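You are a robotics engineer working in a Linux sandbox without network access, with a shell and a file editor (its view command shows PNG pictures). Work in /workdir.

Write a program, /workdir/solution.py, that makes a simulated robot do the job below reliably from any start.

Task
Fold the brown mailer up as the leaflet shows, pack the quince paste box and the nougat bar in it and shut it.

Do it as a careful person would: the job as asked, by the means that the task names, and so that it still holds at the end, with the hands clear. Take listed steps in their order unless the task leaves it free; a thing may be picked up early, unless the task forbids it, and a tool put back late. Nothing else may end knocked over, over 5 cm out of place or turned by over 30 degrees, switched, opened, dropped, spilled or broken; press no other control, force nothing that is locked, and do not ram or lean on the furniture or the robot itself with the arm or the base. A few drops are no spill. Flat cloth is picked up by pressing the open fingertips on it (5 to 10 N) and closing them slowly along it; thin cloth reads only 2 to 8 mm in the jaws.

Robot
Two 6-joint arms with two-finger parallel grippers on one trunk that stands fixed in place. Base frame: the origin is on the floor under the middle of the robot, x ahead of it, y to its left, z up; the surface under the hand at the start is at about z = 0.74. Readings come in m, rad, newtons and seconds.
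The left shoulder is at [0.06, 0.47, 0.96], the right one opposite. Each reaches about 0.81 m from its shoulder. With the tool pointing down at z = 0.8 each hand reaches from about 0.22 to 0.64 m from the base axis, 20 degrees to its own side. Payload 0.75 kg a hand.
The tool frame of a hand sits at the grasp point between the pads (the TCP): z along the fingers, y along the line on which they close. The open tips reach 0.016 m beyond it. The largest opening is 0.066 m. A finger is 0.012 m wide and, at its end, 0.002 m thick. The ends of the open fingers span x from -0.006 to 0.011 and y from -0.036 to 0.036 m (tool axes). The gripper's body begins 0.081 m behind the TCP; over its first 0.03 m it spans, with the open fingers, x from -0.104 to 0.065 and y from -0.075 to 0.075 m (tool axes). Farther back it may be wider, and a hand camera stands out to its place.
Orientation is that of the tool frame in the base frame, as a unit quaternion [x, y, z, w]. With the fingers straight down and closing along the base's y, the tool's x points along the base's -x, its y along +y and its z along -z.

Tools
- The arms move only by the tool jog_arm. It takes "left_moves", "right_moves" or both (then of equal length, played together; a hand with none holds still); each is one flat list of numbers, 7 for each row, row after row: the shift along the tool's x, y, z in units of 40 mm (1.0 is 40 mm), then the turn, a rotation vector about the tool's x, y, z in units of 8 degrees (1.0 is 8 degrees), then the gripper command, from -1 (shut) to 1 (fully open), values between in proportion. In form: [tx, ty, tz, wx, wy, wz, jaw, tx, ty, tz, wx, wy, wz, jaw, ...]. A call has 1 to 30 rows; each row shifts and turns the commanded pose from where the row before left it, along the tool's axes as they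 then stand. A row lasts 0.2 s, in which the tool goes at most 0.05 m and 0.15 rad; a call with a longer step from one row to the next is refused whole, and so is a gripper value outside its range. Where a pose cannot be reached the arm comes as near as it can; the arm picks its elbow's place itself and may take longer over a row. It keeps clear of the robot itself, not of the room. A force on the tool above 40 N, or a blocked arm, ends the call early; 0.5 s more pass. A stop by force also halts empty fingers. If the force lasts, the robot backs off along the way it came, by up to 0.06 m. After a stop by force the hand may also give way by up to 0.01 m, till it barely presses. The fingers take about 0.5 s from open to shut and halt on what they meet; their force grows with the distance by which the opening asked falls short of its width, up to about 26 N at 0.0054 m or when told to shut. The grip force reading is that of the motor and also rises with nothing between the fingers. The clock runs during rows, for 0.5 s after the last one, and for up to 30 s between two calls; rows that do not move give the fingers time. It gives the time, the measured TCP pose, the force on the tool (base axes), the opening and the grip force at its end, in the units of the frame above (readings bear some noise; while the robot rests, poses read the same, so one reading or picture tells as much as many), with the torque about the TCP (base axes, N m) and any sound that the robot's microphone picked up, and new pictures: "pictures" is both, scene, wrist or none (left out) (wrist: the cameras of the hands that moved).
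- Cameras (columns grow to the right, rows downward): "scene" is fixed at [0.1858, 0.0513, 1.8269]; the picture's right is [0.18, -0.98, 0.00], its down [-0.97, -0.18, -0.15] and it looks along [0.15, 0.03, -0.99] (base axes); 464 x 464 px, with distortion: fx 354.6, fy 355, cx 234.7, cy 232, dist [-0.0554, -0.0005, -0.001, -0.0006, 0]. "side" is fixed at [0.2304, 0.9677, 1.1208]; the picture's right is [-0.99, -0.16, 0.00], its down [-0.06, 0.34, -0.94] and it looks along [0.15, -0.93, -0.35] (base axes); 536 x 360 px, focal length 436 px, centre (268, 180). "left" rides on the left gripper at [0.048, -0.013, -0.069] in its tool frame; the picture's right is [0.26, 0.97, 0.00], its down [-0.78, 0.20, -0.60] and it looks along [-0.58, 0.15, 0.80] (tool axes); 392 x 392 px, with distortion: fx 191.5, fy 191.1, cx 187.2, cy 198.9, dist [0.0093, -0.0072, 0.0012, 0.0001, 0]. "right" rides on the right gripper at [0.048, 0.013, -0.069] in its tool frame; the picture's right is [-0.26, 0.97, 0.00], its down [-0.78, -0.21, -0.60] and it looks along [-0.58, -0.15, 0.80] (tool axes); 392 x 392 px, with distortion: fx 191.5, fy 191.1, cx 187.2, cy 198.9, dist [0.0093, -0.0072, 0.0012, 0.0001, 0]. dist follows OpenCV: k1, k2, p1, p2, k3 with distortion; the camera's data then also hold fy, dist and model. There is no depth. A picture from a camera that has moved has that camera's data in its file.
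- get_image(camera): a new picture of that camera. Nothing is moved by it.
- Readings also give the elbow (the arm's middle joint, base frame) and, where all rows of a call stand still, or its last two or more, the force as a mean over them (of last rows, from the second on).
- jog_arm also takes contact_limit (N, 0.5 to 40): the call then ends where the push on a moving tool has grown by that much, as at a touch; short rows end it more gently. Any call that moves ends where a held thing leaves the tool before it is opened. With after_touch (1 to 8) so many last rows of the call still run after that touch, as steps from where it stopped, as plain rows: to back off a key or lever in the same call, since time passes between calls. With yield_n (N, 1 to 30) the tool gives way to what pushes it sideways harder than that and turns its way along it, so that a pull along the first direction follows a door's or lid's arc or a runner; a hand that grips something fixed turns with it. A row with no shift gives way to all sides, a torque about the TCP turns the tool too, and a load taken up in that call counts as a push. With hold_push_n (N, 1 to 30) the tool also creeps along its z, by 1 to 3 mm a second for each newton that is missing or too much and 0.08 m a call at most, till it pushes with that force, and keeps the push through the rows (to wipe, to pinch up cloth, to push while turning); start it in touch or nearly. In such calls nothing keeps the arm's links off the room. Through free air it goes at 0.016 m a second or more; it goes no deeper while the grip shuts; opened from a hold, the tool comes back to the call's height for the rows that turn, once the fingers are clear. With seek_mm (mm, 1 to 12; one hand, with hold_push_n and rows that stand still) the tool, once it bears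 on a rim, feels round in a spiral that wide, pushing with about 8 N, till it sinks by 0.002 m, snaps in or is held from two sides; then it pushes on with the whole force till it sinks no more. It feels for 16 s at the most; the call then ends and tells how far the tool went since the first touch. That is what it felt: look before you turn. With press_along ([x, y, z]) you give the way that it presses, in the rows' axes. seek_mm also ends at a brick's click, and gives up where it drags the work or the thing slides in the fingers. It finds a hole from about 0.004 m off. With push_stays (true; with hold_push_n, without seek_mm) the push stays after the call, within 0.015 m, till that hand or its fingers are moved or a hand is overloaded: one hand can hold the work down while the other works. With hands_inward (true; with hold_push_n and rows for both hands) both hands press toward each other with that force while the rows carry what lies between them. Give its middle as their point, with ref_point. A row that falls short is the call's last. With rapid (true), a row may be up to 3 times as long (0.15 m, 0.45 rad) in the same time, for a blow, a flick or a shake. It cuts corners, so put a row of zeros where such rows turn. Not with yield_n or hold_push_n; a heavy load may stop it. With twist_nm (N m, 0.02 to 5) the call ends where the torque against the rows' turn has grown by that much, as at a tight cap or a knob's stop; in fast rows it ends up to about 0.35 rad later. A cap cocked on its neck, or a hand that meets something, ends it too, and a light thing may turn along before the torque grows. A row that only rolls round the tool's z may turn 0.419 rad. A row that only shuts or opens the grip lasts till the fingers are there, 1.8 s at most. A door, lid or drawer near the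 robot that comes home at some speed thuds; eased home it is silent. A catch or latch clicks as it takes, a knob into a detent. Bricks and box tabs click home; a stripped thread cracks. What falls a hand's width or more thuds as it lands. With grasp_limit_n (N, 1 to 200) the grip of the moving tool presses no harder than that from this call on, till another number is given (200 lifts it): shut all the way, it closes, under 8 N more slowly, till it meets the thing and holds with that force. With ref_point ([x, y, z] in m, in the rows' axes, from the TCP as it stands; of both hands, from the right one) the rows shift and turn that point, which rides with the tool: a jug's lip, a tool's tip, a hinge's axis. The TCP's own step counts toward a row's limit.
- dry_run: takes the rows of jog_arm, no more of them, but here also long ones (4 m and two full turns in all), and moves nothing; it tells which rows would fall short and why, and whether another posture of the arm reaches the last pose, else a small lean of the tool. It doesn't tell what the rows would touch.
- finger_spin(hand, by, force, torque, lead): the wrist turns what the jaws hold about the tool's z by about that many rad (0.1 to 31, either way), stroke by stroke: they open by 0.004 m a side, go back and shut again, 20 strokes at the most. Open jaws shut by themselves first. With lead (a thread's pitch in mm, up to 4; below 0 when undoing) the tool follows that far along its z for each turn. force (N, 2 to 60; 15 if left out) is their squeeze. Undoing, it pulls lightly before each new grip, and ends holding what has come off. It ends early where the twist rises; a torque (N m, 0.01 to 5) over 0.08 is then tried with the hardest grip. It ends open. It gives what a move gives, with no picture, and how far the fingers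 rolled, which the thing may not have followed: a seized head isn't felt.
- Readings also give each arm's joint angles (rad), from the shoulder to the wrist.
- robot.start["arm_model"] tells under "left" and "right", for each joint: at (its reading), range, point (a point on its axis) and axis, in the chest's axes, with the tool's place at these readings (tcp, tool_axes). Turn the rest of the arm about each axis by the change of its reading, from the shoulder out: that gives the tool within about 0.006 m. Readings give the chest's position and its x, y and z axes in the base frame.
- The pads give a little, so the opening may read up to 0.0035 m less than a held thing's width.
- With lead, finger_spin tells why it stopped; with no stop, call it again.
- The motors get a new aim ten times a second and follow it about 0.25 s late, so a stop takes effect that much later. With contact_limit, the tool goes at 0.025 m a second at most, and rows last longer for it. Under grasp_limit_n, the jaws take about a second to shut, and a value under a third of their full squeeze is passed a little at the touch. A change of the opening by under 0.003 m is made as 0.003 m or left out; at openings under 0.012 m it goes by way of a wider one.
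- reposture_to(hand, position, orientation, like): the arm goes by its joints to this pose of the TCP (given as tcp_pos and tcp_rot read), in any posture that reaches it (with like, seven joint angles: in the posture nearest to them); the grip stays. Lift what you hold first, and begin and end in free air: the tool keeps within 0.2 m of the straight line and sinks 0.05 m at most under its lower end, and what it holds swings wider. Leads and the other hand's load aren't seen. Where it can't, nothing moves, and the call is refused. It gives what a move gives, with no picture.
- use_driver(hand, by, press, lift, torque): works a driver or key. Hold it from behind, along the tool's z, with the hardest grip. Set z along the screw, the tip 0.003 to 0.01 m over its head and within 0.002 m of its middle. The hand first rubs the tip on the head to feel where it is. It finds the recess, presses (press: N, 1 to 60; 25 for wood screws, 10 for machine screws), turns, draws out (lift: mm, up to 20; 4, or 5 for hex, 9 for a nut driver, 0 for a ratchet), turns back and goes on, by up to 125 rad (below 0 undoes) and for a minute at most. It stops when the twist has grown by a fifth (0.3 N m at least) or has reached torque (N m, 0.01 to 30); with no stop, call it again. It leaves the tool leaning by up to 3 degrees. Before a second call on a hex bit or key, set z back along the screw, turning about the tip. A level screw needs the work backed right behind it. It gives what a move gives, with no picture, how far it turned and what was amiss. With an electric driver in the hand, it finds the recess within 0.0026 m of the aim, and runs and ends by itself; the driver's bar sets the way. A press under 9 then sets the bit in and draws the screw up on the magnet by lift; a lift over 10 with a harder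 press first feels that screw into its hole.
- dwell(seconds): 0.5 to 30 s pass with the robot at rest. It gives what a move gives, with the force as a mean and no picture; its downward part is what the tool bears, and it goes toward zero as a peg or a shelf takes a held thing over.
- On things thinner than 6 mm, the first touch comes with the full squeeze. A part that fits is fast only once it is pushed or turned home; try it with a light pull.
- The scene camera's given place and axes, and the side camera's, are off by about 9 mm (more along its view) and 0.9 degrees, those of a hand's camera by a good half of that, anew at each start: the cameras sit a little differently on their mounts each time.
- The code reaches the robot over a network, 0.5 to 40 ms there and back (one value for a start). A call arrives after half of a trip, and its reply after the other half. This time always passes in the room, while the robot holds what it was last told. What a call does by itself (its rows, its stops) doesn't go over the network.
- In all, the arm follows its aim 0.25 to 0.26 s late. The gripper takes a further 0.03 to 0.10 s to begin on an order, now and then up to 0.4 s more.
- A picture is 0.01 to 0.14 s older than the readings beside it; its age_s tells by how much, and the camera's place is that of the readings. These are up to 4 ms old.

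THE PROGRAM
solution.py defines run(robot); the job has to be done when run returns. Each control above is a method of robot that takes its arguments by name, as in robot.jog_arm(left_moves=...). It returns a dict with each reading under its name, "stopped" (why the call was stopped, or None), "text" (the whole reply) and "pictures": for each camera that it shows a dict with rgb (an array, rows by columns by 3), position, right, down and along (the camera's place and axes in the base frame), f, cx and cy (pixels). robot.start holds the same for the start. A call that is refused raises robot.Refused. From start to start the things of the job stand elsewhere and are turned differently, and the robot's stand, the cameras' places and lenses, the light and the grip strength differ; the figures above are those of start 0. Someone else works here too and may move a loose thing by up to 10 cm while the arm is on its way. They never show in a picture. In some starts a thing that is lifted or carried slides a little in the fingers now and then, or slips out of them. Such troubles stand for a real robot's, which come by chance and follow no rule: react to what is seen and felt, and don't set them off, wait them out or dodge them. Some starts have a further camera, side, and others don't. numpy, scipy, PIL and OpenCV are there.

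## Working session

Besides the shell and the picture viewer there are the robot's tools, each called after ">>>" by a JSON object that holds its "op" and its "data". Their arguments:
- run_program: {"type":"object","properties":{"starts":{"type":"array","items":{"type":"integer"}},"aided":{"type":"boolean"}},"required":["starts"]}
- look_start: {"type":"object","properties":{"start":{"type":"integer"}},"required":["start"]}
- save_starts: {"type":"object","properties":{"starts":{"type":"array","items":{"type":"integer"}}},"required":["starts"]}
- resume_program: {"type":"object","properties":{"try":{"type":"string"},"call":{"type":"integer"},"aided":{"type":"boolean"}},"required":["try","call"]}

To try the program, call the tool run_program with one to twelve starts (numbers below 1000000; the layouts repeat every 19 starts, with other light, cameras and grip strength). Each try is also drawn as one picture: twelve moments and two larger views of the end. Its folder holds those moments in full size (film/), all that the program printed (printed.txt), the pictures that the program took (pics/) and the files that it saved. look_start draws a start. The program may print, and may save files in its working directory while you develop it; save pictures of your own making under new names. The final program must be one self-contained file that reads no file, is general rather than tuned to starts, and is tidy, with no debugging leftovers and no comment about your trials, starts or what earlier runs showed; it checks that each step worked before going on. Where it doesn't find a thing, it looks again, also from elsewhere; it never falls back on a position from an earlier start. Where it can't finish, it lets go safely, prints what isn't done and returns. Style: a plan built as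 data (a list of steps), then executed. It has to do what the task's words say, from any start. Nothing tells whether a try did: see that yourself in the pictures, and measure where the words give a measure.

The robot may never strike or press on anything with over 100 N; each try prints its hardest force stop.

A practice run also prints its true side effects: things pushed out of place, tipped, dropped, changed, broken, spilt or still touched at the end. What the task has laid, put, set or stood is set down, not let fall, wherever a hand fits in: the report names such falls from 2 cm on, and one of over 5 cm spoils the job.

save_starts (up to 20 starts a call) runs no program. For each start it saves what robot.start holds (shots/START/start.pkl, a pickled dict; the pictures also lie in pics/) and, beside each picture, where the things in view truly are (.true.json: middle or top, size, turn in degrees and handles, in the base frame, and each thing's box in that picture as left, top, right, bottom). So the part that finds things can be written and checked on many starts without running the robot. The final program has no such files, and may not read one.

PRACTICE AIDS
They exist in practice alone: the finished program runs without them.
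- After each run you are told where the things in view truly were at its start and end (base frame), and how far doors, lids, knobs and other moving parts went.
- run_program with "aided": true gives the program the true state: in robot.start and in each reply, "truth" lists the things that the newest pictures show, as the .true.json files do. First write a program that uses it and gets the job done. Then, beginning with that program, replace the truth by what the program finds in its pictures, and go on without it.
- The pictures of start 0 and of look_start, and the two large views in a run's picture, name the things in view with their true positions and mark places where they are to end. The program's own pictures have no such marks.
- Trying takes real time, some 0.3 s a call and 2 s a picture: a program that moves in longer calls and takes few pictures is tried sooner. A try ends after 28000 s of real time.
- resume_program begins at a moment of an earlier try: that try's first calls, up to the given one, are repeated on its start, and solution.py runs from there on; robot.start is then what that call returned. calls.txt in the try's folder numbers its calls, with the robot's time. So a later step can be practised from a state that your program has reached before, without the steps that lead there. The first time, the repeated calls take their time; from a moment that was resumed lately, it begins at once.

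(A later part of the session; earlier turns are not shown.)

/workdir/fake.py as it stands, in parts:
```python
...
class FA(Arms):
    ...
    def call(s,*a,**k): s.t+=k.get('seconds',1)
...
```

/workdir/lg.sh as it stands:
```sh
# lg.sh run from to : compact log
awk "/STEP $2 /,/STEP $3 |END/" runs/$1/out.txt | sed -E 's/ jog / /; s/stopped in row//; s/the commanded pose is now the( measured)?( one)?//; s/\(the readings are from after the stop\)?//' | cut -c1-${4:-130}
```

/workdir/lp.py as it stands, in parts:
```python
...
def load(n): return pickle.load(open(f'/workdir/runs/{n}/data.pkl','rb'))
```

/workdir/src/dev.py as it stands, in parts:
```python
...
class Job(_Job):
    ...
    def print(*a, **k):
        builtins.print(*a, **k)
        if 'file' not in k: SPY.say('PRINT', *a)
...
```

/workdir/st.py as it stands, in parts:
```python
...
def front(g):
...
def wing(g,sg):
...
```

>>> {"op": "run_program", "data": {"starts": [23,26,30,31,32,33,34,35], "aided": true}}

```text
start 23: the program ran to its end; ended at 1536 s after 585 calls; force stops 0; side effects: none; picture: runs/065_start23/film.png
truly, at the start (base frame, m): brown mailer middle [0.348, 0.12, 0.741], turned -90.0 degrees; quince paste box middle [0.422, -0.29, 0.749], turned -168.0 degrees; brown mailer inside top [0.352, 0.12, 0.743], turned -90.0 degrees; nougat bar middle [0.378, 0.492, 0.749], turned -165.0 degrees; brown mailer left inner wall middle [0.348, 0.314, 0.741], turned to 0.0 degrees (shut 90.0, open 0.0); brown mailer left wall top middle [0.348, 0.28, 0.741], turned to 0.0 degrees (shut 90.0, open 0.0); brown mailer left outer wall middle [0.348, 0.245, 0.741], turned to -0.0 degrees (shut 90.0, open 0.0); brown mailer left back ear middle [0.435, 0.235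, 0.741], turned to 0.0 degrees (shut 90.0, open 0.0); brown mailer left front ear middle [0.261, 0.235, 0.741], turned to -0.0 degrees (shut 90.0, open 0.0); brown mailer right front ear middle [0.261, 0.005, 0.741], turned to -0.0 degrees (shut 90.0, open 0.0); brown mailer right wall top middle [0.348, -0.04, 0.741], turned to 0.0 degrees (shut 90.0, open 0.0); brown mailer right outer wall middle [0.348, -0.005, 0.741], turned to -0.0 degrees (shut 90.0, open 0.0); brown mailer right inner wall middle [0.348, -0.074, 0.741], turned to 0.0 degrees (shut 90.0, open 0.0); brown mailer left lid wing middle [0.523, 0.225, 0.741], turned to 0.0 degrees (shut 90.0, open 0.0); brown mailer right back ear middle [0.435, 0.005, 0.741], turned to 0.0 degrees (shut 90.0, open 0.0); brown mailer front wall middle [0.26, 0.12, 0.741], turned to 0.0 degrees (shut 90.0, open 0.0)
truly, at the end (base frame, m): brown mailer middle [0.363, 0.029, 0.741], turned -89.0 degrees; quince paste box middle [0.387, 0.032, 0.752], turned -88.0 degrees; brown mailer inside top [0.367, 0.029, 0.743], turned -89.0 degrees; nougat bar middle [0.336, 0.028, 0.752], turned 91.0 degrees; brown mailer right wall top middle [0.365, -0.061, 0.804], turned to 94.9 degrees (shut 90.0, open 0.0); brown mailer left wall top middle [0.361, 0.119, 0.804], turned to 90.5 degrees (shut 90.0, open 0.0); brown mailer right back ear middle [0.396, -0.06, 0.771], turned to 89.5 degrees (shut 90.0, open 0.0); brown mailer right outer wall middle [0.365, -0.064, 0.773], turned to 89.6 degrees (shut 90.0, open 0.0); brown mailer left back ear middle [0.392, 0.12, 0.771], turned to 89.5 degrees (shut 90.0, open 0.0); brown mailer right lid wing middle [0.366, -0.052, 0.779], turned to 93.0 degrees (shut 90.0, open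 0.0); brown mailer left outer wall middle [0.361, 0.123, 0.773], turned to 89.6 degrees (shut 90.0, open 0.0); brown mailer right inner wall middle [0.365, -0.058, 0.773], turned to 85.2 degrees (shut 90.0, open 0.0); brown mailer left lid wing middle [0.363, 0.107, 0.779], turned to 99.2 degrees (shut 90.0, open 0.0); brown mailer left inner wall middle [0.361, 0.116, 0.773], turned to 88.8 degrees (shut 90.0, open 0.0); brown mailer right front ear middle [0.333, -0.062, 0.772], turned to 89.5 degrees (shut 90.0, open 0.0); brown mailer left front ear middle [0.329, 0.119, 0.772], turned to 89.5 degrees (shut 90.0, open 0.0)
truly, parts that move: brown mailer left inner wall turns from 90 (shut) to 0 (open) degrees: 0 at the start, 0 to 110.3 on the way, 88.8 at the end; brown mailer left wall top turns from 90 (shut) to 0 (open) degrees: 0 at the start, -0.3 to 99.6 on the way, 90.5 at the end; brown mailer left outer wall turns from 90 (shut) to 0 (open) degrees: -0 at the start, -0.1 to 90.4 on the way, 89.6 at the end; brown mailer left back ear turns from 90 (shut) to 0 (open) degrees: 0 at the start, -78.8 to 143.7 on the way, 89.5 at the end; brown mailer left front ear turns from 90 (shut) to 0 (open) degrees: -0 at the start, -40.3 to 144.7 on the way, 89.5 at the end; brown mailer right front ear turns from 90 (shut) to 0 (open) degrees: -0 at the start, -40.3 to 144 on the way, 89.5 at the end; brown mailer right wall top turns from 90 (shut) to 0 (open) degrees: 0 at the start, -0.4 to 99.4 on the way, 94.9 at the end; brown mailer right outer wall turns from 90 (shut) to 0 (open) degrees: -0 at the start, -0.1 to 90.4 on the way, 89.6 at the end
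The mailer is folded, packed and shut.

start 26: the program ran to its end; ended at 1658 s after 627 calls; force stops 1, the hardest at 43 N; side effects: none; picture: runs/065_start26/film.png
truly, at the start (base frame, m): brown mailer middle [0.348, 0.02, 0.741], turned -90.0 degrees; quince paste box middle [0.379, -0.353, 0.749], turned -91.0 degrees; brown mailer inside top [0.352, 0.02, 0.743], turned -90.0 degrees; nougat bar middle [0.384, 0.422, 0.749], turned 41.0 degrees; brown mailer left inner wall middle [0.348, 0.214, 0.741], turned to 0.0 degrees (shut 90.0, open 0.0); brown mailer left wall top middle [0.348, 0.18, 0.741], turned to 0.0 degrees (shut 90.0, open 0.0); brown mailer left outer wall middle [0.348, 0.145, 0.741], turned to -0.0 degrees (shut 90.0, open 0.0); brown mailer right outer wall middle [0.348, -0.105, 0.741], turned to -0.0 degrees (shut 90.0, open 0.0); brown mailer right wall top middle [0.348, -0.14, 0.741], turned to 0.0 degrees (shut 90.0, open 0.0); brown mailer left back ear middle [0.435, 0.135, 0.741], turned to 0.0 degrees (shut 90.0, open 0.0); brown mailer right inner wall middle [0.348, -0.174, 0.741], turned to 0.0 degrees (shut 90.0, open 0.0); brown mailer right front ear middle [0.261, -0.095, 0.741], turned to -0.0 degrees (shut 90.0, open 0.0); brown mailer right back ear middle [0.435, -0.095, 0.741], turned to 0.0 degrees (shut 90.0, open 0.0); brown mailer left front ear middle [0.261, 0.135, 0.741], turned to -0.0 degrees (shut 90.0, open 0.0); brown mailer front wall middle [0.26, 0.02, 0.741], turned to 0.0 degrees (shut 90.0, open 0.0); brown mailer back wall middle [0.436, 0.02, 0.741], turned to -0.0 degrees (shut 90.0, open 0.0)
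truly, at the end (base frame, m): brown mailer middle [0.37, 0.026, 0.742], turned -91.0 degrees; quince paste box middle [0.395, 0.024, 0.752], turned -92.0 degrees; brown mailer inside top [0.374, 0.026, 0.743], turned -91.0 degrees; nougat bar middle [0.344, 0.031, 0.752], turned -91.0 degrees; brown mailer right wall top middle [0.368, -0.064, 0.804], turned to 94.9 degrees (shut 90.0, open 0.0); brown mailer left wall top middle [0.372, 0.116, 0.804], turned to 93.4 degrees (shut 90.0, open 0.0); brown mailer right back ear middle [0.399, -0.065, 0.771], turned to 89.5 degrees (shut 90.0, open 0.0); brown mailer right outer wall middle [0.367, -0.067, 0.773], turned to 89.6 degrees (shut 90.0, open 0.0); brown mailer left back ear middle [0.403, 0.116, 0.771], turned to 89.5 degrees (shut 90.0, open 0.0); brown mailer left outer wall middle [0.372, 0.12, 0.773], turned to 89.6 degrees (shut 90.0, open 0.0); brown mailer right lid wing middle [0.369, -0.054, 0.779], turned to 94.1 degrees (shut 90.0, open 0.0); brown mailer right inner wall middle [0.368, -0.06, 0.773], turned to 84.4 degrees (shut 90.0, open 0.0); brown mailer left lid wing middle [0.373, 0.106, 0.779], turned to 95.8 degrees (shut 90.0, open 0.0); brown mailer left inner wall middle [0.372, 0.113, 0.773], turned to 86.0 degrees (shut 90.0, open 0.0); brown mailer right front ear middle [0.336, -0.063, 0.772], turned to 89.5 degrees (shut 90.0, open 0.0); brown mailer left front ear middle [0.34, 0.117, 0.772], turned to 89.5 degrees (shut 90.0, open 0.0)
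truly, parts that move: brown mailer left inner wall turns from 90 (shut) to 0 (open) degrees: 0 at the start, 0 to 109.6 on the way, 86 at the end; brown mailer left wall top turns from 90 (shut) to 0 (open) degrees: 0 at the start, 0 to 99.3 on the way, 93.4 at the end; brown mailer left outer wall turns from 90 (shut) to 0 (open) degrees: -0 at the start, -0.1 to 90.5 on the way, 89.6 at the end; brown mailer right outer wall turns from 90 (shut) to 0 (open) degrees: -0 at the start, -0.1 to 90.4 on the way, 89.6 at the end; brown mailer right wall top turns from 90 (shut) to 0 (open) degrees: 0 at the start, -0.2 to 98.4 on the way, 94.9 at the end; brown mailer left back ear turns from 90 (shut) to 0 (open) degrees: 0 at the start, -78.5 to 147.6 on the way, 89.5 at the end; brown mailer right inner wall turns from 90 (shut) to 0 (open) degrees: 0 at the start, -0.1 to 105.9 on the way, 84.4 at the end; brown mailer right front ear turns from 90 (shut) to 0 (open) degrees: -0 at the start, -52.5 to 143.1 on the way, 89.5 at the end
raise a side wall: stopped in row 3 (right hand): the force on the tool passed its limit at 43 N (the readings are from after the stop); the commanded pose is now the measured one
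The mailer is folded, packed and shut.

start 30: the program ran to its end; ended at 1542 s after 588 calls; force stops 0; side effects: none; picture: runs/065_start30/film.png
truly, at the start (base frame, m): brown mailer middle [0.29, 0.109, 0.741], turned -89.0 degrees; quince paste box middle [0.353, -0.265, 0.749], turned -102.0 degrees; brown mailer inside top [0.294, 0.11, 0.743], turned -89.0 degrees; nougat bar middle [0.323, 0.532, 0.749], turned -120.0 degrees; brown mailer left inner wall middle [0.287, 0.304, 0.741], turned to 0.0 degrees (shut 90.0, open 0.0); brown mailer right outer wall middle [0.293, -0.016, 0.741], turned to -0.0 degrees (shut 90.0, open 0.0); brown mailer left wall top middle [0.287, 0.269, 0.741], turned to 0.0 degrees (shut 90.0, open 0.0); brown mailer right wall top middle [0.293, -0.05, 0.741], turned to 0.0 degrees (shut 90.0, open 0.0); brown mailer right inner wall middle [0.294, -0.085, 0.741], turned to 0.0 degrees (shut 90.0, open 0.0); brown mailer left back ear middle [0.375, 0.226, 0.741], turned to 0.0 degrees (shut 90.0, open 0.0); brown mailer right front ear middle [0.206, -0.007, 0.741], turned to -0.0 degrees (shut 90.0, open 0.0); brown mailer right back ear middle [0.379, -0.004, 0.741], turned to 0.0 degrees (shut 90.0, open 0.0); brown mailer left lid wing middle [0.463, 0.218, 0.741], turned to 0.0 degrees (shut 90.0, open 0.0); brown mailer left outer wall middle [0.288, 0.234, 0.741], turned to -0.0 degrees (shut 90.0, open 0.0); brown mailer front wall middle [0.203, 0.108, 0.741], turned to 0.0 degrees (shut 90.0, open 0.0); brown mailer back wall middle [0.378, 0.111, 0.741], turned to -0.0 degrees (shut 90.0, open 0.0)
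truly, at the end (base frame, m): brown mailer middle [0.36, 0.022, 0.742], turned -90.0 degrees; quince paste box middle [0.384, 0.018, 0.752], turned -90.0 degrees; brown mailer inside top [0.364, 0.022, 0.743], turned -90.0 degrees; nougat bar middle [0.333, 0.021, 0.752], turned 90.0 degrees; brown mailer right wall top middle [0.36, -0.068, 0.804], turned to 95.0 degrees (shut 90.0, open 0.0); brown mailer left wall top middle [0.36, 0.112, 0.804], turned to 91.9 degrees (shut 90.0, open 0.0); brown mailer right back ear middle [0.391, -0.068, 0.771], turned to 89.5 degrees (shut 90.0, open 0.0); brown mailer right outer wall middle [0.36, -0.072, 0.773], turned to 89.6 degrees (shut 90.0, open 0.0); brown mailer left back ear middle [0.39, 0.112, 0.771], turned to 89.5 degrees (shut 90.0, open 0.0); brown mailer right lid wing middle [0.361, -0.057, 0.779], turned to 97.4 degrees (shut 90.0, open 0.0); brown mailer left outer wall middle [0.36, 0.115, 0.773], turned to 89.6 degrees (shut 90.0, open 0.0); brown mailer right inner wall middle [0.36, -0.065, 0.773], turned to 84.6 degrees (shut 90.0, open 0.0); brown mailer left lid wing middle [0.361, 0.1, 0.779], turned to 98.8 degrees (shut 90.0, open 0.0); brown mailer left inner wall middle [0.36, 0.108, 0.773], turned to 87.4 degrees (shut 90.0, open 0.0); brown mailer right front ear middle [0.328, -0.068, 0.772], turned to 89.5 degrees (shut 90.0, open 0.0); brown mailer left front ear middle [0.328, 0.112, 0.772], turned to 89.5 degrees (shut 90.0, open 0.0)
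truly, parts that move: brown mailer left inner wall turns from 90 (shut) to 0 (open) degrees: 0 at the start, 0 to 109.8 on the way, 87.4 at the end; brown mailer right outer wall turns from 90 (shut) to 0 (open) degrees: -0 at the start, -0.1 to 90.4 on the way, 89.6 at the end; brown mailer left wall top turns from 90 (shut) to 0 (open) degrees: 0 at the start, 0 to 98.5 on the way, 91.9 at the end; brown mailer right wall top turns from 90 (shut) to 0 (open) degrees: 0 at the start, -0.1 to 99.6 on the way, 95 at the end; brown mailer right inner wall turns from 90 (shut) to 0 (open) degrees: 0 at the start, 0 to 104.4 on the way, 84.6 at the end; brown mailer left back ear turns from 90 (shut) to 0 (open) degrees: 0 at the start, -78.8 to 146.2 on the way, 89.5 at the end; brown mailer right front ear turns from 90 (shut) to 0 (open) degrees: -0 at the start, -37.3 to 144.1 on the way, 89.5 at the end; brown mailer right back ear turns from 90 (shut) to 0 (open) degrees: 0 at the start, -44.4 to 144.3 on the way, 89.5 at the end
The mailer is folded, packed and shut.

start 31: the program ran to its end; ended at 1501 s after 574 calls; force stops 0; side effects: none; picture: runs/065_start31/film.png
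truly, at the start (base frame, m): brown mailer middle [0.348, -0.03, 0.741], turned -90.0 degrees; quince paste box middle [0.406, -0.385, 0.749], turned 8.0 degrees; brown mailer inside top [0.352, -0.03, 0.743], turned -90.0 degrees; nougat bar middle [0.402, 0.341, 0.749], turned 150.0 degrees; brown mailer left outer wall middle [0.348, 0.095, 0.741], turned to -0.0 degrees (shut 90.0, open 0.0); brown mailer left wall top middle [0.348, 0.13, 0.741], turned to 0.0 degrees (shut 90.0, open 0.0); brown mailer left inner wall middle [0.348, 0.164, 0.741], turned to 0.0 degrees (shut 90.0, open 0.0); brown mailer left front ear middle [0.261, 0.085, 0.741], turned to -0.0 degrees (shut 90.0, open 0.0); brown mailer left back ear middle [0.435, 0.085, 0.741], turned to 0.0 degrees (shut 90.0, open 0.0); brown mailer right wall top middle [0.348, -0.19, 0.741], turned to 0.0 degrees (shut 90.0, open 0.0); brown mailer right inner wall middle [0.348, -0.224, 0.741], turned to 0.0 degrees (shut 90.0, open 0.0); brown mailer right outer wall middle [0.348, -0.155, 0.741], turned to -0.0 degrees (shut 90.0, open 0.0); brown mailer right back ear middle [0.435, -0.145, 0.741], turned to 0.0 degrees (shut 90.0, open 0.0); brown mailer front wall middle [0.26, -0.03, 0.741], turned to 0.0 degrees (shut 90.0, open 0.0); brown mailer back wall middle [0.436, -0.03, 0.741], turned to -0.0 degrees (shut 90.0, open 0.0); brown mailer right front ear middle [0.261, -0.145, 0.741], turned to -0.0 degrees (shut 90.0, open 0.0)
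truly, at the end (base frame, m): brown mailer middle [0.362, 0.028, 0.741], turned -95.0 degrees; quince paste box middle [0.387, 0.024, 0.752], turned 85.0 degrees; brown mailer inside top [0.366, 0.028, 0.743], turned -95.0 degrees; nougat bar middle [0.335, 0.029, 0.752], turned 85.0 degrees; brown mailer right wall top middle [0.355, -0.062, 0.804], turned to 92.3 degrees (shut 90.0, open 0.0); brown mailer left wall top middle [0.369, 0.118, 0.805], turned to 90.1 degrees (shut 90.0, open 0.0); brown mailer right back ear middle [0.386, -0.064, 0.771], turned to 89.5 degrees (shut 90.0, open 0.0); brown mailer left back ear middle [0.4, 0.115, 0.771], turned to 89.5 degrees (shut 90.0, open 0.0); brown mailer left outer wall middle [0.37, 0.121, 0.773], turned to 89.6 degrees (shut 90.0, open 0.0); brown mailer right outer wall middle [0.355, -0.065, 0.773], turned to 89.6 degrees (shut 90.0, open 0.0); brown mailer right lid wing middle [0.357, -0.052, 0.779], turned to 95.0 degrees (shut 90.0, open 0.0); brown mailer left lid wing middle [0.37, 0.106, 0.779], turned to 98.2 degrees (shut 90.0, open 0.0); brown mailer left inner wall middle [0.369, 0.114, 0.774], turned to 89.2 degrees (shut 90.0, open 0.0); brown mailer right inner wall middle [0.355, -0.058, 0.773], turned to 87.0 degrees (shut 90.0, open 0.0); brown mailer left front ear middle [0.338, 0.12, 0.772], turned to 89.5 degrees (shut 90.0, open 0.0); brown mailer right front ear middle [0.323, -0.059, 0.772], turned to 89.5 degrees (shut 90.0, open 0.0)
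truly, parts that move: brown mailer left outer wall turns from 90 (shut) to 0 (open) degrees: -0 at the start, -0.1 to 90.5 on the way, 89.6 at the end; brown mailer left wall top turns from 90 (shut) to 0 (open) degrees: 0 at the start, -0.1 to 98.4 on the way, 90.1 at the end; brown mailer left inner wall turns from 90 (shut) to 0 (open) degrees: 0 at the start, 0 to 109.7 on the way, 89.2 at the end; brown mailer left front ear turns from 90 (shut) to 0 (open) degrees: -0 at the start, -46.4 to 146 on the way, 89.5 at the end; brown mailer left back ear turns from 90 (shut) to 0 (open) degrees: 0 at the start, -44.4 to 145.9 on the way, 89.5 at the end; brown mailer right wall top turns from 90 (shut) to 0 (open) degrees: 0 at the start, -0.1 to 99.4 on the way, 92.3 at the end; brown mailer right inner wall turns from 90 (shut) to 0 (open) degrees: 0 at the start, 0 to 107 on the way, 87 at the end; brown mailer right outer wall turns from 90 (shut) to 0 (open) degrees: -0 at the start, -0.1 to 90.5 on the way, 89.6 at the end
The mailer is folded, packed and shut.

start 32: the program ran to its end; ended at 1613 s after 608 calls; force stops 0; side effects: none; picture: runs/065_start32/film.png
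truly, at the start (base frame, m): brown mailer middle [0.294, -0.036, 0.741], turned -94.0 degrees; quince paste box middle [0.335, -0.431, 0.749], turned -78.0 degrees; brown mailer inside top [0.298, -0.037, 0.743], turned -94.0 degrees; nougat bar middle [0.313, 0.366, 0.749], turned 90.0 degrees; brown mailer left wall top middle [0.305, 0.123, 0.741], turned to 0.0 degrees (shut 90.0, open 0.0); brown mailer left outer wall middle [0.303, 0.088, 0.741], turned to -0.0 degrees (shut 90.0, open 0.0); brown mailer left inner wall middle [0.307, 0.157, 0.741], turned to 0.0 degrees (shut 90.0, open 0.0); brown mailer left back ear middle [0.389, 0.073, 0.741], turned to 0.0 degrees (shut 90.0, open 0.0); brown mailer left front ear middle [0.216, 0.084, 0.741], turned to -0.0 degrees (shut 90.0, open 0.0); brown mailer right back ear middle [0.373, -0.157, 0.741], turned to 0.0 degrees (shut 90.0, open 0.0); brown mailer right inner wall middle [0.281, -0.23, 0.741], turned to 0.0 degrees (shut 90.0, open 0.0); brown mailer left lid wing middle [0.476, 0.057, 0.741], turned to 0.0 degrees (shut 90.0, open 0.0); brown mailer right lid wing middle [0.462, -0.153, 0.741], turned to 0.0 degrees (shut 90.0, open 0.0); brown mailer right wall top middle [0.284, -0.196, 0.741], turned to 0.0 degrees (shut 90.0, open 0.0); brown mailer back wall middle [0.382, -0.042, 0.741], turned to -0.0 degrees (shut 90.0, open 0.0); brown mailer right outer wall middle [0.286, -0.161, 0.741], turned to -0.0 degrees (shut 90.0, open 0.0)
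truly, at the end (base frame, m): brown mailer middle [0.368, 0.026, 0.741], turned -94.0 degrees; quince paste box middle [0.393, 0.023, 0.752], turned 86.0 degrees; brown mailer inside top [0.372, 0.026, 0.743], turned -94.0 degrees; nougat bar middle [0.341, 0.029, 0.752], turned 85.0 degrees; brown mailer right wall top middle [0.361, -0.064, 0.804], turned to 91.1 degrees (shut 90.0, open 0.0); brown mailer left wall top middle [0.374, 0.116, 0.804], turned to 90.5 degrees (shut 90.0, open 0.0); brown mailer right back ear middle [0.392, -0.066, 0.771], turned to 89.5 degrees (shut 90.0, open 0.0); brown mailer left back ear middle [0.405, 0.114, 0.771], turned to 89.5 degrees (shut 90.0, open 0.0); brown mailer left outer wall middle [0.375, 0.119, 0.773], turned to 89.6 degrees (shut 90.0, open 0.0); brown mailer right outer wall middle [0.361, -0.067, 0.773], turned to 89.6 degrees (shut 90.0, open 0.0); brown mailer right lid wing middle [0.363, -0.054, 0.779], turned to 95.7 degrees (shut 90.0, open 0.0); brown mailer left lid wing middle [0.375, 0.105, 0.779], turned to 95.5 degrees (shut 90.0, open 0.0); brown mailer right inner wall middle [0.362, -0.06, 0.773], turned to 88.2 degrees (shut 90.0, open 0.0); brown mailer left inner wall middle [0.374, 0.112, 0.773], turned to 88.8 degrees (shut 90.0, open 0.0); brown mailer left front ear middle [0.343, 0.118, 0.772], turned to 89.5 degrees (shut 90.0, open 0.0); brown mailer right front ear middle [0.33, -0.062, 0.772], turned to 89.5 degrees (shut 90.0, open 0.0)
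truly, parts that move: brown mailer left wall top turns from 90 (shut) to 0 (open) degrees: 0 at the start, -0.4 to 98.7 on the way, 90.5 at the end; brown mailer left outer wall turns from 90 (shut) to 0 (open) degrees: -0 at the start, -0.1 to 90.6 on the way, 89.6 at the end; brown mailer left inner wall turns from 90 (shut) to 0 (open) degrees: 0 at the start, 0 to 110.6 on the way, 88.8 at the end; brown mailer left back ear turns from 90 (shut) to 0 (open) degrees: 0 at the start, -44.3 to 146 on the way, 89.5 at the end; brown mailer left front ear turns from 90 (shut) to 0 (open) degrees: -0 at the start, -52.8 to 143.9 on the way, 89.5 at the end; brown mailer right back ear turns from 90 (shut) to 0 (open) degrees: 0 at the start, -78.8 to 144.2 on the way, 89.5 at the end; brown mailer right inner wall turns from 90 (shut) to 0 (open) degrees: 0 at the start, -0.1 to 111 on the way, 88.2 at the end; brown mailer left lid wing turns from 90 (shut) to 0 (open) degrees: 0 at the start, -0.5 to 164.6 on the way, 95.5 at the end
The mailer is folded, packed and shut.

start 33: the program ran to its end; ended at 1618 s after 609 calls; force stops 0; side effects: none; picture: runs/065_start33/film.png
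truly, at the start (base frame, m): brown mailer middle [0.298, -0.08, 0.741], turned -90.0 degrees; quince paste box middle [0.308, -0.459, 0.749], turned 47.0 degrees; brown mailer inside top [0.302, -0.08, 0.743], turned -90.0 degrees; nougat bar middle [0.355, 0.318, 0.749], turned 179.0 degrees; brown mailer left outer wall middle [0.298, 0.045, 0.741], turned to -0.0 degrees (shut 90.0, open 0.0); brown mailer left wall top middle [0.298, 0.08, 0.741], turned to 0.0 degrees (shut 90.0, open 0.0); brown mailer right inner wall middle [0.298, -0.274, 0.741], turned to 0.0 degrees (shut 90.0, open 0.0); brown mailer right wall top middle [0.298, -0.24, 0.741], turned to 0.0 degrees (shut 90.0, open 0.0); brown mailer left front ear middle [0.211, 0.035, 0.741], turned to -0.0 degrees (shut 90.0, open 0.0); brown mailer left inner wall middle [0.298, 0.114, 0.741], turned to 0.0 degrees (shut 90.0, open 0.0); brown mailer right outer wall middle [0.298, -0.205, 0.741], turned to -0.0 degrees (shut 90.0, open 0.0); brown mailer left back ear middle [0.385, 0.035, 0.741], turned to 0.0 degrees (shut 90.0, open 0.0); brown mailer right back ear middle [0.385, -0.195, 0.741], turned to 0.0 degrees (shut 90.0, open 0.0); brown mailer front wall middle [0.21, -0.08, 0.741], turned to 0.0 degrees (shut 90.0, open 0.0); brown mailer right front ear middle [0.211, -0.195, 0.741], turned to -0.0 degrees (shut 90.0, open 0.0); brown mailer back wall middle [0.386, -0.08, 0.741], turned to -0.0 degrees (shut 90.0, open 0.0)
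truly, at the end (base frame, m): brown mailer middle [0.357, 0.027, 0.741], turned -94.0 degrees; quince paste box middle [0.383, 0.023, 0.752], turned 86.0 degrees; brown mailer inside top [0.361, 0.027, 0.743], turned -94.0 degrees; nougat bar middle [0.329, 0.028, 0.752], turned 87.0 degrees; brown mailer right wall top middle [0.352, -0.063, 0.804], turned to 94.9 degrees (shut 90.0, open 0.0); brown mailer left wall top middle [0.363, 0.117, 0.805], turned to 90.2 degrees (shut 90.0, open 0.0); brown mailer right back ear middle [0.383, -0.065, 0.771], turned to 89.5 degrees (shut 90.0, open 0.0); brown mailer left back ear middle [0.394, 0.115, 0.771], turned to 89.5 degrees (shut 90.0, open 0.0); brown mailer right outer wall middle [0.351, -0.067, 0.773], turned to 89.6 degrees (shut 90.0, open 0.0); brown mailer left outer wall middle [0.363, 0.12, 0.773], turned to 89.6 degrees (shut 90.0, open 0.0); brown mailer right lid wing middle [0.353, -0.053, 0.779], turned to 95.9 degrees (shut 90.0, open 0.0); brown mailer right inner wall middle [0.352, -0.06, 0.773], turned to 84.9 degrees (shut 90.0, open 0.0); brown mailer left lid wing middle [0.363, 0.105, 0.779], turned to 99.3 degrees (shut 90.0, open 0.0); brown mailer left inner wall middle [0.362, 0.113, 0.774], turned to 89.2 degrees (shut 90.0, open 0.0); brown mailer right front ear middle [0.32, -0.061, 0.772], turned to 89.5 degrees (shut 90.0, open 0.0); brown mailer left front ear middle [0.331, 0.119, 0.772], turned to 89.5 degrees (shut 90.0, open 0.0)
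truly, parts that move: brown mailer left outer wall turns from 90 (shut) to 0 (open) degrees: -0 at the start, -0.1 to 90.9 on the way, 89.6 at the end; brown mailer left wall top turns from 90 (shut) to 0 (open) degrees: 0 at the start, -0.2 to 99.7 on the way, 90.2 at the end; brown mailer right inner wall turns from 90 (shut) to 0 (open) degrees: 0 at the start, 0 to 110.4 on the way, 84.9 at the end; brown mailer right wall top turns from 90 (shut) to 0 (open) degrees: 0 at the start, -0.2 to 100 on the way, 94.9 at the end; brown mailer left front ear turns from 90 (shut) to 0 (open) degrees: -0 at the start, -33.7 to 144 on the way, 89.5 at the end; brown mailer left inner wall turns from 90 (shut) to 0 (open) degrees: 0 at the start, -0.1 to 109.6 on the way, 89.2 at the end; brown mailer right outer wall turns from 90 (shut) to 0 (open) degrees: -0 at the start, -0.1 to 90.5 on the way, 89.6 at the end; brown mailer left back ear turns from 90 (shut) to 0 (open) degrees: 0 at the start, -44.2 to 147.5 on the way, 89.5 at the end
The mailer is folded, packed and shut.

start 34: the program ran to its end; ended at 1569 s after 612 calls; force stops 0; side effects: none; picture: runs/065_start34/film.png
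truly, at the start (base frame, m): brown mailer middle [0.298, -0.08, 0.741], turned -90.0 degrees; quince paste box middle [0.356, -0.481, 0.749], turned -169.0 degrees; brown mailer inside top [0.302, -0.08, 0.743], turned -90.0 degrees; nougat bar middle [0.327, 0.285, 0.749], turned -2.0 degrees; brown mailer left back ear middle [0.385, 0.035, 0.741], turned to 0.0 degrees (shut 90.0, open 0.0); brown mailer left outer wall middle [0.298, 0.045, 0.741], turned to -0.0 degrees (shut 90.0, open 0.0); brown mailer left wall top middle [0.298, 0.08, 0.741], turned to 0.0 degrees (shut 90.0, open 0.0); brown mailer back wall middle [0.386, -0.08, 0.741], turned to -0.0 degrees (shut 90.0, open 0.0); brown mailer left inner wall middle [0.298, 0.114, 0.741], turned to 0.0 degrees (shut 90.0, open 0.0); brown mailer left lid wing middle [0.473, 0.025, 0.741], turned to 0.0 degrees (shut 90.0, open 0.0); brown mailer left front ear middle [0.211, 0.035, 0.741], turned to -0.0 degrees (shut 90.0, open 0.0); brown mailer lid middle [0.472, -0.08, 0.741], turned to -0.0 degrees (shut 90.0, open 0.0); brown mailer front wall middle [0.21, -0.08, 0.741], turned to 0.0 degrees (shut 90.0, open 0.0); brown mailer right back ear middle [0.385, -0.195, 0.741], turned to 0.0 degrees (shut 90.0, open 0.0); brown mailer right lid wing middle [0.473, -0.185, 0.741], turned to 0.0 degrees (shut 90.0, open 0.0); brown mailer right inner wall middle [0.298, -0.274, 0.741], turned to 0.0 degrees (shut 90.0, open 0.0)
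truly, at the end (base frame, m): brown mailer middle [0.364, 0.026, 0.741], turned -94.0 degrees; quince paste box middle [0.388, 0.024, 0.752], turned -95.0 degrees; brown mailer inside top [0.368, 0.026, 0.743], turned -94.0 degrees; nougat bar middle [0.337, 0.028, 0.752], turned -94.0 degrees; brown mailer left wall top middle [0.37, 0.116, 0.805], turned to 90.0 degrees (shut 90.0, open 0.0); brown mailer right wall top middle [0.358, -0.064, 0.804], turned to 90.7 degrees (shut 90.0, open 0.0); brown mailer left back ear middle [0.401, 0.114, 0.771], turned to 89.5 degrees (shut 90.0, open 0.0); brown mailer right back ear middle [0.389, -0.066, 0.771], turned to 89.5 degrees (shut 90.0, open 0.0); brown mailer left outer wall middle [0.37, 0.12, 0.773], turned to 89.6 degrees (shut 90.0, open 0.0); brown mailer right outer wall middle [0.358, -0.067, 0.773], turned to 89.6 degrees (shut 90.0, open 0.0); brown mailer left lid wing middle [0.371, 0.105, 0.779], turned to 97.9 degrees (shut 90.0, open 0.0); brown mailer right lid wing middle [0.36, -0.053, 0.779], turned to 96.7 degrees (shut 90.0, open 0.0); brown mailer left inner wall middle [0.37, 0.113, 0.774], turned to 89.4 degrees (shut 90.0, open 0.0); brown mailer right inner wall middle [0.359, -0.06, 0.773], turned to 88.6 degrees (shut 90.0, open 0.0); brown mailer left front ear middle [0.339, 0.118, 0.772], turned to 89.5 degrees (shut 90.0, open 0.0); brown mailer right front ear middle [0.327, -0.061, 0.772], turned to 89.5 degrees (shut 90.0, open 0.0)
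truly, parts that move: brown mailer left back ear turns from 90 (shut) to 0 (open) degrees: 0 at the start, -44.5 to 146.8 on the way, 89.5 at the end; brown mailer left outer wall turns from 90 (shut) to 0 (open) degrees: -0 at the start, -0.1 to 90.6 on the way, 89.6 at the end; brown mailer left wall top turns from 90 (shut) to 0 (open) degrees: 0 at the start, -0.2 to 99.3 on the way, 90 at the end; brown mailer back wall turns from 90 (shut) to 0 (open) degrees: -0 at the start, -0.1 to 162.9 on the way, 91 at the end; brown mailer left inner wall turns from 90 (shut) to 0 (open) degrees: 0 at the start, 0 to 109.8 on the way, 89.4 at the end; brown mailer left lid wing turns from 90 (shut) to 0 (open) degrees: 0 at the start, -0.8 to 167.1 on the way, 97.9 at the end; brown mailer left front ear turns from 90 (shut) to 0 (open) degrees: -0 at the start, -41 to 145.3 on the way, 89.5 at the end; brown mailer lid turns from 90 (shut) to 0 (open) degrees: -0 at the start, -86.9 to 91.4 on the way, 91.4 at the end
pack the quince paste box: the quince paste box is no longer there
The mailer is folded, packed and shut.

start 35: the program ran to its end; ended at 1510 s after 572 calls; force stops 0; side effects: none; picture: runs/065_start35/film.png
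truly, at the start (base frame, m): brown mailer middle [0.348, 0.02, 0.741], turned -90.0 degrees; quince paste box middle [0.358, -0.381, 0.749], turned 108.0 degrees; brown mailer inside top [0.352, 0.02, 0.743], turned -90.0 degrees; nougat bar middle [0.392, 0.396, 0.749], turned -118.0 degrees; brown mailer right front ear middle [0.261, -0.095, 0.741], turned to -0.0 degrees (shut 90.0, open 0.0); brown mailer right outer wall middle [0.348, -0.105, 0.741], turned to -0.0 degrees (shut 90.0, open 0.0); brown mailer right wall top middle [0.348, -0.14, 0.741], turned to 0.0 degrees (shut 90.0, open 0.0); brown mailer front wall middle [0.26, 0.02, 0.741], turned to 0.0 degrees (shut 90.0, open 0.0); brown mailer right inner wall middle [0.348, -0.174, 0.741], turned to 0.0 degrees (shut 90.0, open 0.0); brown mailer left front ear middle [0.261, 0.135, 0.741], turned to -0.0 degrees (shut 90.0, open 0.0); brown mailer right back ear middle [0.435, -0.095, 0.741], turned to 0.0 degrees (shut 90.0, open 0.0); brown mailer left outer wall middle [0.348, 0.145, 0.741], turned to -0.0 degrees (shut 90.0, open 0.0); brown mailer left wall top middle [0.348, 0.18, 0.741], turned to 0.0 degrees (shut 90.0, open 0.0); brown mailer back wall middle [0.436, 0.02, 0.741], turned to -0.0 degrees (shut 90.0, open 0.0); brown mailer left inner wall middle [0.348, 0.214, 0.741], turned to 0.0 degrees (shut 90.0, open 0.0); brown mailer left back ear middle [0.435, 0.135, 0.741], turned to 0.0 degrees (shut 90.0, open 0.0)
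truly, at the end (base frame, m): brown mailer middle [0.365, 0.026, 0.741], turned -91.0 degrees; quince paste box middle [0.391, 0.023, 0.752], turned -91.0 degrees; brown mailer inside top [0.369, 0.026, 0.743], turned -91.0 degrees; nougat bar middle [0.338, 0.027, 0.752], turned 87.0 degrees; brown mailer right wall top middle [0.363, -0.064, 0.804], turned to 94.9 degrees (shut 90.0, open 0.0); brown mailer left wall top middle [0.367, 0.116, 0.804], turned to 90.9 degrees (shut 90.0, open 0.0); brown mailer right back ear middle [0.394, -0.065, 0.771], turned to 89.5 degrees (shut 90.0, open 0.0); brown mailer left back ear middle [0.398, 0.115, 0.771], turned to 89.5 degrees (shut 90.0, open 0.0); brown mailer right outer wall middle [0.363, -0.068, 0.773], turned to 89.6 degrees (shut 90.0, open 0.0); brown mailer left outer wall middle [0.367, 0.119, 0.773], turned to 89.6 degrees (shut 90.0, open 0.0); brown mailer right lid wing middle [0.364, -0.053, 0.779], turned to 96.6 degrees (shut 90.0, open 0.0); brown mailer left lid wing middle [0.368, 0.104, 0.779], turned to 98.3 degrees (shut 90.0, open 0.0); brown mailer left inner wall middle [0.367, 0.112, 0.773], turned to 88.5 degrees (shut 90.0, open 0.0); brown mailer right inner wall middle [0.363, -0.061, 0.773], turned to 85.2 degrees (shut 90.0, open 0.0); brown mailer left front ear middle [0.335, 0.117, 0.772], turned to 89.5 degrees (shut 90.0, open 0.0); brown mailer right front ear middle [0.331, -0.063, 0.772], turned to 89.5 degrees (shut 90.0, open 0.0)
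truly, parts that move: brown mailer right front ear turns from 90 (shut) to 0 (open) degrees: -0 at the start, -38.8 to 142.8 on the way, 89.5 at the end; brown mailer right outer wall turns from 90 (shut) to 0 (open) degrees: -0 at the start, -0.1 to 90.4 on the way, 89.6 at the end; brown mailer right wall top turns from 90 (shut) to 0 (open) degrees: 0 at the start, -0.4 to 98.5 on the way, 94.9 at the end; brown mailer front wall turns from 90 (shut) to 0 (open) degrees: 0 at the start, 0 to 149.5 on the way, 89.3 at the end; brown mailer right inner wall turns from 90 (shut) to 0 (open) degrees: 0 at the start, -0.1 to 110.2 on the way, 85.2 at the end; brown mailer left front ear turns from 90 (shut) to 0 (open) degrees: -0 at the start, -38.8 to 143.1 on the way, 89.5 at the end; brown mailer right back ear turns from 90 (shut) to 0 (open) degrees: 0 at the start, -44.5 to 143.9 on the way, 89.5 at the end; brown mailer left outer wall turns from 90 (shut) to 0 (open) degrees: -0 at the start, -0.1 to 90.5 on the way, 89.6 at the end
The mailer is folded, packed and shut.
```

```bash
cd /workdir; cp -r src src_bak065; cat > ov.sh <<'E'
for d in runs/$1_*; do echo "== $d"; grep -E "^(STEP|NEED|PRINT|LOST|SEEN|Trace)|STOP" $d/out.txt | grep -v "held thing" | sed -E 's/^STEP ([0-9]+) .*/ \1/; s/^NEED slide.*/[sl]/; s/^NEED raise a side.*/[ps]/; s/^NEED raise a wing.*/[pw]/; s/^NEED raise the front.*/[pf]/; s/^NEED set the.*/[up]/; s/^NEED (.*) call.*/[\1]/; s/^SEEN.*/./; s/PRINT The mailer is.*/ OK/' | cut -c1-70 | tr -d '\n'; echo; done
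E
sh ov.sh 065; for s in 23 26 33; do sh lg.sh 065_start$s 12 14 170 | grep -v " rep " | grep -E "wL|wR" | grep -v SEEN | sed -E 's/^ +[0-9]+ [0-9]+s//'; done; sh lg.sh 065_start26 8 9 150 | grep -v " rep " | grep -A11 "NEED raise a side"
```

```text
== runs/065_start23
 0.. 1. 2. 3[sl].[pw].. 4[sl].[pf].. 5[sl].. 6. 7. 8[up].[ps].. 9[ps].. 10. 11. 12. 13. 14[sl].. 15. 16. 17. OK
== runs/065_start26
 0.. 1. 2. 3[sl].[pw].. 4[sl].[pf].. 5[sl]... 6[sl].. 7. 8[up].[ps]  314 883s jog L[2,191,4] e[1.6,33.5,-51.6] F3 w66 STOP stopped in rowPRINT raise a side wall: stopped in row 3 (right hand): the force on t... 9[ps].. 10. 11. 12. 13. 14[sl].. 15. 16. 17. OK
== runs/065_start30
 0.. 1. 2. 3[sl].[pw].. 4[sl].[pf].. 5[sl].. 6. 7. 8[up].[ps].. 9[ps].. 10. 11. 12. 13. 14[sl].. 15. 16. 17. OK
== runs/065_start31
 0.. 1. 2. 3[sl].[pw].. 4[sl].[pf].. 5. 6[sl].. 7. 8[up].[ps].. 9[ps].. 10. 11. 12. 13. 14[sl].. 15. 16. 17. OK
== runs/065_start32
 0.. 1. 2. 3[sl].[pw].. 4[sl].[pf]... 5[sl].. 6. 7. 8[up].[ps].. 9[ps].. 10. 11. 12. 13. 14[sl].. 15. 16. 17. OK
== runs/065_start33
 0.. 1. 2. 3[sl].[pw].. 4[sl].[pf].. 5[sl].. 6. 7. 8[up].[ps]... 9[ps].. 10. 11. 12. 13. 14[sl].. 15. 16. 17. OK
== runs/065_start34
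 0.. 1. 2. 3[sl].[pw].. 4[sl].[pf].. 5. 6[sl].. 7. 8[up].[ps].. 9[ps].. 10. 11. 12. 13. 14[sl].PRINT pack the quince paste box: the quince paste box is no longer the.. 15. 16. 17. OK
== runs/065_start35
 0.. 1. 2. 3[sl].[pw].. 4[sl].[pf].. 5[sl].. 6. 7. 8[up].[ps].. 9[ps].. 10. 11. 12. 13. 14[sl].. 15. 16. 17. OK
 L[93,67,117] e[-9.1,16.5,9.1] F7 w42 R[102,-82,107] e[-1.3,4.2,0.1] F6 w16 dP[-3, 5, 2] | wL=124 wR=72
 L[102,47,109] e[-0.1,-3.0,0.9] F5 w16 R[103,-82,106] e[-0.7,4.1,-0.1] F6 w16 dP[0, 4, 0] | wL=163 L=-50 wR=70
 dwe dP[0, 4, 1] | wL=166
 L[87,174,126] e[-0.7,-1.1,0.2] F7 w63 R[103,-161,108] e[-0.4,0.4,1.4] F7 w16 dP[-1, 8, 1] | wL=100 wR=54
 L[102,73,108] e[-0.4,-4.5,0.7] F4 w16 R[91,-64,117] e[-9.9,-14.3,7.9] F9 w42 dP[-3, -2, -2] | wL=123 wR=121
 L[103,73,108] e[0.2,-4.2,0.7] F2 w16 R[100,-46,110] e[-1.2,4.1,0.6] F7 w15 dP[-1, 5, -2] | wL=132 wR=160
 L[102,153,108] e[-0.7,0.8,-0.1] F6 w16 R[86,-174,128] e[0.1,1.3,1.4] F8 w63 dP[-3, 5, -4] | wL=100 wR=94
 L[86,66,119] e[-11.4,15.5,7.6] F7 w42 R[96,-82,110] e[-2.7,5.3,-0.5] F4 w16 dP[-2, 5, 1] | wL=122 wR=70
 L[95,46,112] e[-2.5,-3.8,0.3] F7 w15 R[97,-83,109] e[-2.2,4.5,-1.1] F6 w16 dP[-5, 7, -2] | wL=165 wR=59
 L[79,175,128] e[-2.2,-0.3,-0.2] F7 w64 R[98,-163,110] e[-1.2,-0.4,-0.6] F8 w16 dP[-2, 8, -1] | wL=97 wR=54
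DIFF [-0.4 -0.6  0.3] wL=102/97
 L[97,74,110] e[-0.9,-3.2,-0.9] F4 w16 R[86,-65,119] e[-11.1,-15.3,7.7] F8 w42 dP[-6, 0, -3] | wL=120 wR=120
 L[98,74,110] e[-0.4,-3.8,-0.9] F6 w16 R[95,-47,112] e[-2.1,3.2,0.5] F7 w15 dP[-4, 7, -3] | wL=131 wR=161
 L[98,152,111] e[-0.5,-0.7,0.3] F7 w16 R[79,-174,129] e[-1.0,0.7,0.6] F7 w64 dP[-3, 7, -3] | wL=97 wR=94 L=-48
DIFF [-0.4 -0.1  0.3] wL=103/97
 L[91,65,118] e[-9.5,15.4,8.5] F9 w42 R[100,-84,109] e[-1.5,3.0,0.2] F7 w16 dP[-1, 3, 2] | wR=69 wL=121
 L[99,46,111] e[-0.8,-4.0,0.7] F4 w13 R[101,-83,108] e[-0.2,3.9,-0.9] F6 w16 dP[-1, 8, -1] | wR=59 wL=167
 L[84,175,130] e[0.0,-0.1,2.1] F8 w63 R[101,-163,112] e[-0.1,-0.5,3.4] F8 w16 dP[-2, 11, 1] | wR=54 wL=100
 L[100,72,109] e[-0.6,-4.9,-0.0] F4 w16 R[89,-66,119] e[-10.6,-15.9,8.3] F8 w42 dP[-3, 1, -4] | wR=119 wL=126
 L[100,73,109] e[-0.7,-4.4,-0.5] F1 w16 R[98,-47,108] e[-2.0,2.7,-1.9] F6 w13 dP[0, 10, -3] | wR=161 wL=140
 L[99,153,112] e[-2.0,0.8,3.3] F7 w16 R[83,-176,128] e[-0.7,-0.6,0.4] F7 w63 dP[1, 10, -4] | wR=96 wL=100
NEED raise a side wall call 305
  306 867s R[6,-59,157] e[5.8,-21.9,7.4] F8 w14 | 
  307 869s R[0,-37,149] e[0.3,-0.4,-0.8] F5 w14 | 
  308 870s R[-3,-37,13] e[-2.7,0.1,0.8] F4 w14 | 
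  309 872s R[-3,-37,4] e[-2.7,0.4,2.1] F30 w14 | 
  310 872s R[-3,-37,4] e[-2.6,0.3,2.1] F28 w14 | 
  311 877s L[0,198,151] e[0.4,-1.2,-1.5] F2 w66 | 
  312 878s L[-2,198,15] e[-1.9,1.2,0.7] F3 w66 | 
  313 882s L[1,191,4] e[0.9,3.1,2.2] F26 w66 | 
  314 883s L[2,191,4] e[1.6,33.5,-51.6] F3 w66 STOP  3 (right hand): the force on the tool passed its limit at 43 N (the reading | 
PRINT raise a side wall:  3 (right hand): the force on the tool passed its limit at 43 N ; 
  315 886s L[0,199,120] e[-2.5,1.6,-3.5] F3 w66 | 
```

View /workdir/runs/065_start26/film.png

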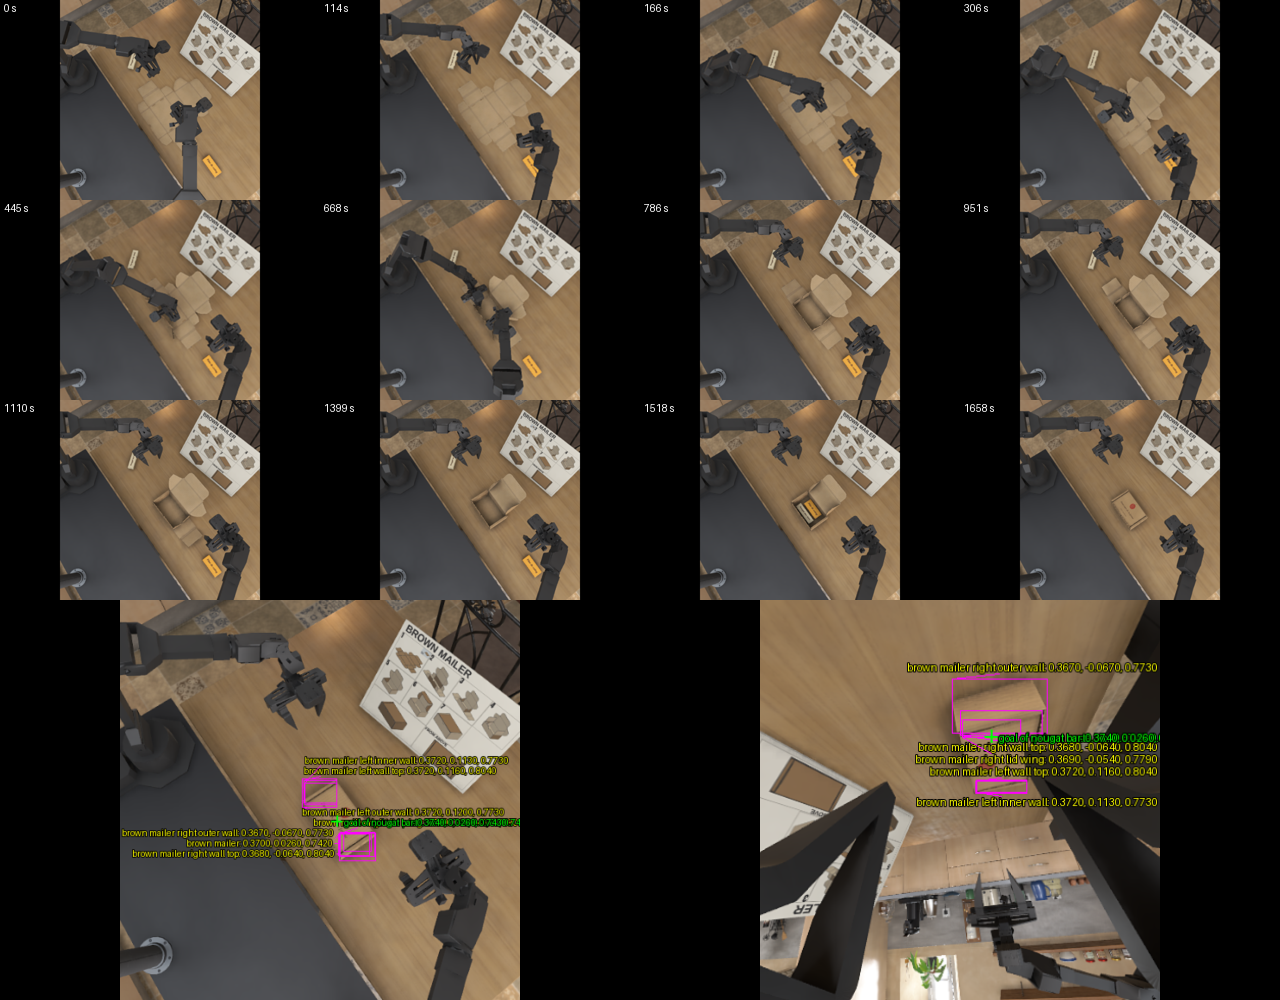

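```bash
cd /workdir && cat > loads2.py <<'E'
import sys,pickle,re,glob,numpy as np
for d in sorted(sum([glob.glob(f'runs/{r}*') for r in sys.argv[2:]],[])):
    S=pickle.load(open(d+'/snaps.pkl','rb'));on=0;row=[]
    for l in open(d+'/out.txt'):
        if sys.argv[1] in l and 'call' in l: on=1;row=[];h=None
        elif l.startswith('SEEN') and on: on=0;print(d[5:],h,*row[2:-4])
        elif on and l.startswith('  ') and l.split()[0].isdigit():
            n=int(l.split()[0]);h=h or l.split()[3][0]
            if n+1 in S: row.append(round(pickle.loads(S[n+1 if (l.split()[3][0]!=h) else n])['arm'][1 if h=='L' else -1]['load']))
E
python loads2.py "raise a side wall" 064 065 | cut -c1-70 | paste - - ; grep -n "" runs/065_start26/calls.txt | sed -n 312,316p | cut -c1-300
```

```text
064_start16 R 2 33 28 26 26 26 25 26 4	064_start16 L 3 38 27 24 24 23 24 24 3
064_start23 R 2 33 28 29 29 29 29 29 3	064_start23 L 2 30 27 27 27 26 26 26 3
064_start24 R 3 34 28 25 25 25 25 26 4	064_start24 L 2 28 32 32 33 32 4 4 4 3
064_start25 R 3 30 30 28 28 27 28 27 4	064_start25 L 3 31 30 29 30 32 32 31 3
064_start26 R 3 35 30 26 26 27 27 27 4	064_start26 L 3 31 30 29 28 27 27 27 3
064_start27 R 2 27 31 32 31 34 33 3	064_start27 L 3 31 30 32 32 31 32 32 3
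064_start28 R 2 34 26 24 23 24 24 24 3	064_start28 L 2 32 28 28 28 29 28 28 4
064_start29 R 3 30 30 31 30 31 32 31 4	064_start29 L 3 33 29 26 25 25 26 25 3
065_start23 R 3 31 30 27 27 26 25 24 25 4	065_start23 L 2 32 28 26 25 25 25 26 3
065_start26 R 4 30 28 30 31 35 7 2 3 3	065_start26 L 2 34 29 25 24 24 25 25 3
065_start30 R 4 33 28 27 27 28 25 26 3	065_start30 L 2 35 30 26 27 28 26 27 4
065_start31 R 3 35 22 26 25 25 26 24 4	065_start31 L 2 35 29 27 27 27 26 26 4
065_start32 R 3 30 31 24 27 25 26 26 26 5	065_start32 L 2 33 25 22 23 22 21 23 3
065_start33 R 3 34 32 26 25 23 25 24 24 4	065_start33 L 3 30 29 29 28 28 28 29 4
065_start34 R 3 30 30 29 28 28 29 29 29 3	065_start34 L 2 32 31 27 25 24 25 23 24 4
065_start35 R 2 32 30 29 28 29 26 27 4	065_start35 L 2 31 27 27 26 26 26 26 4
312:312 878.4 s jog_arm
313:313 881.8 s jog_arm
314:314 882.8 s jog_arm
315:315 885.5 s jog_arm
316:316 886.4 s jog_arm
```

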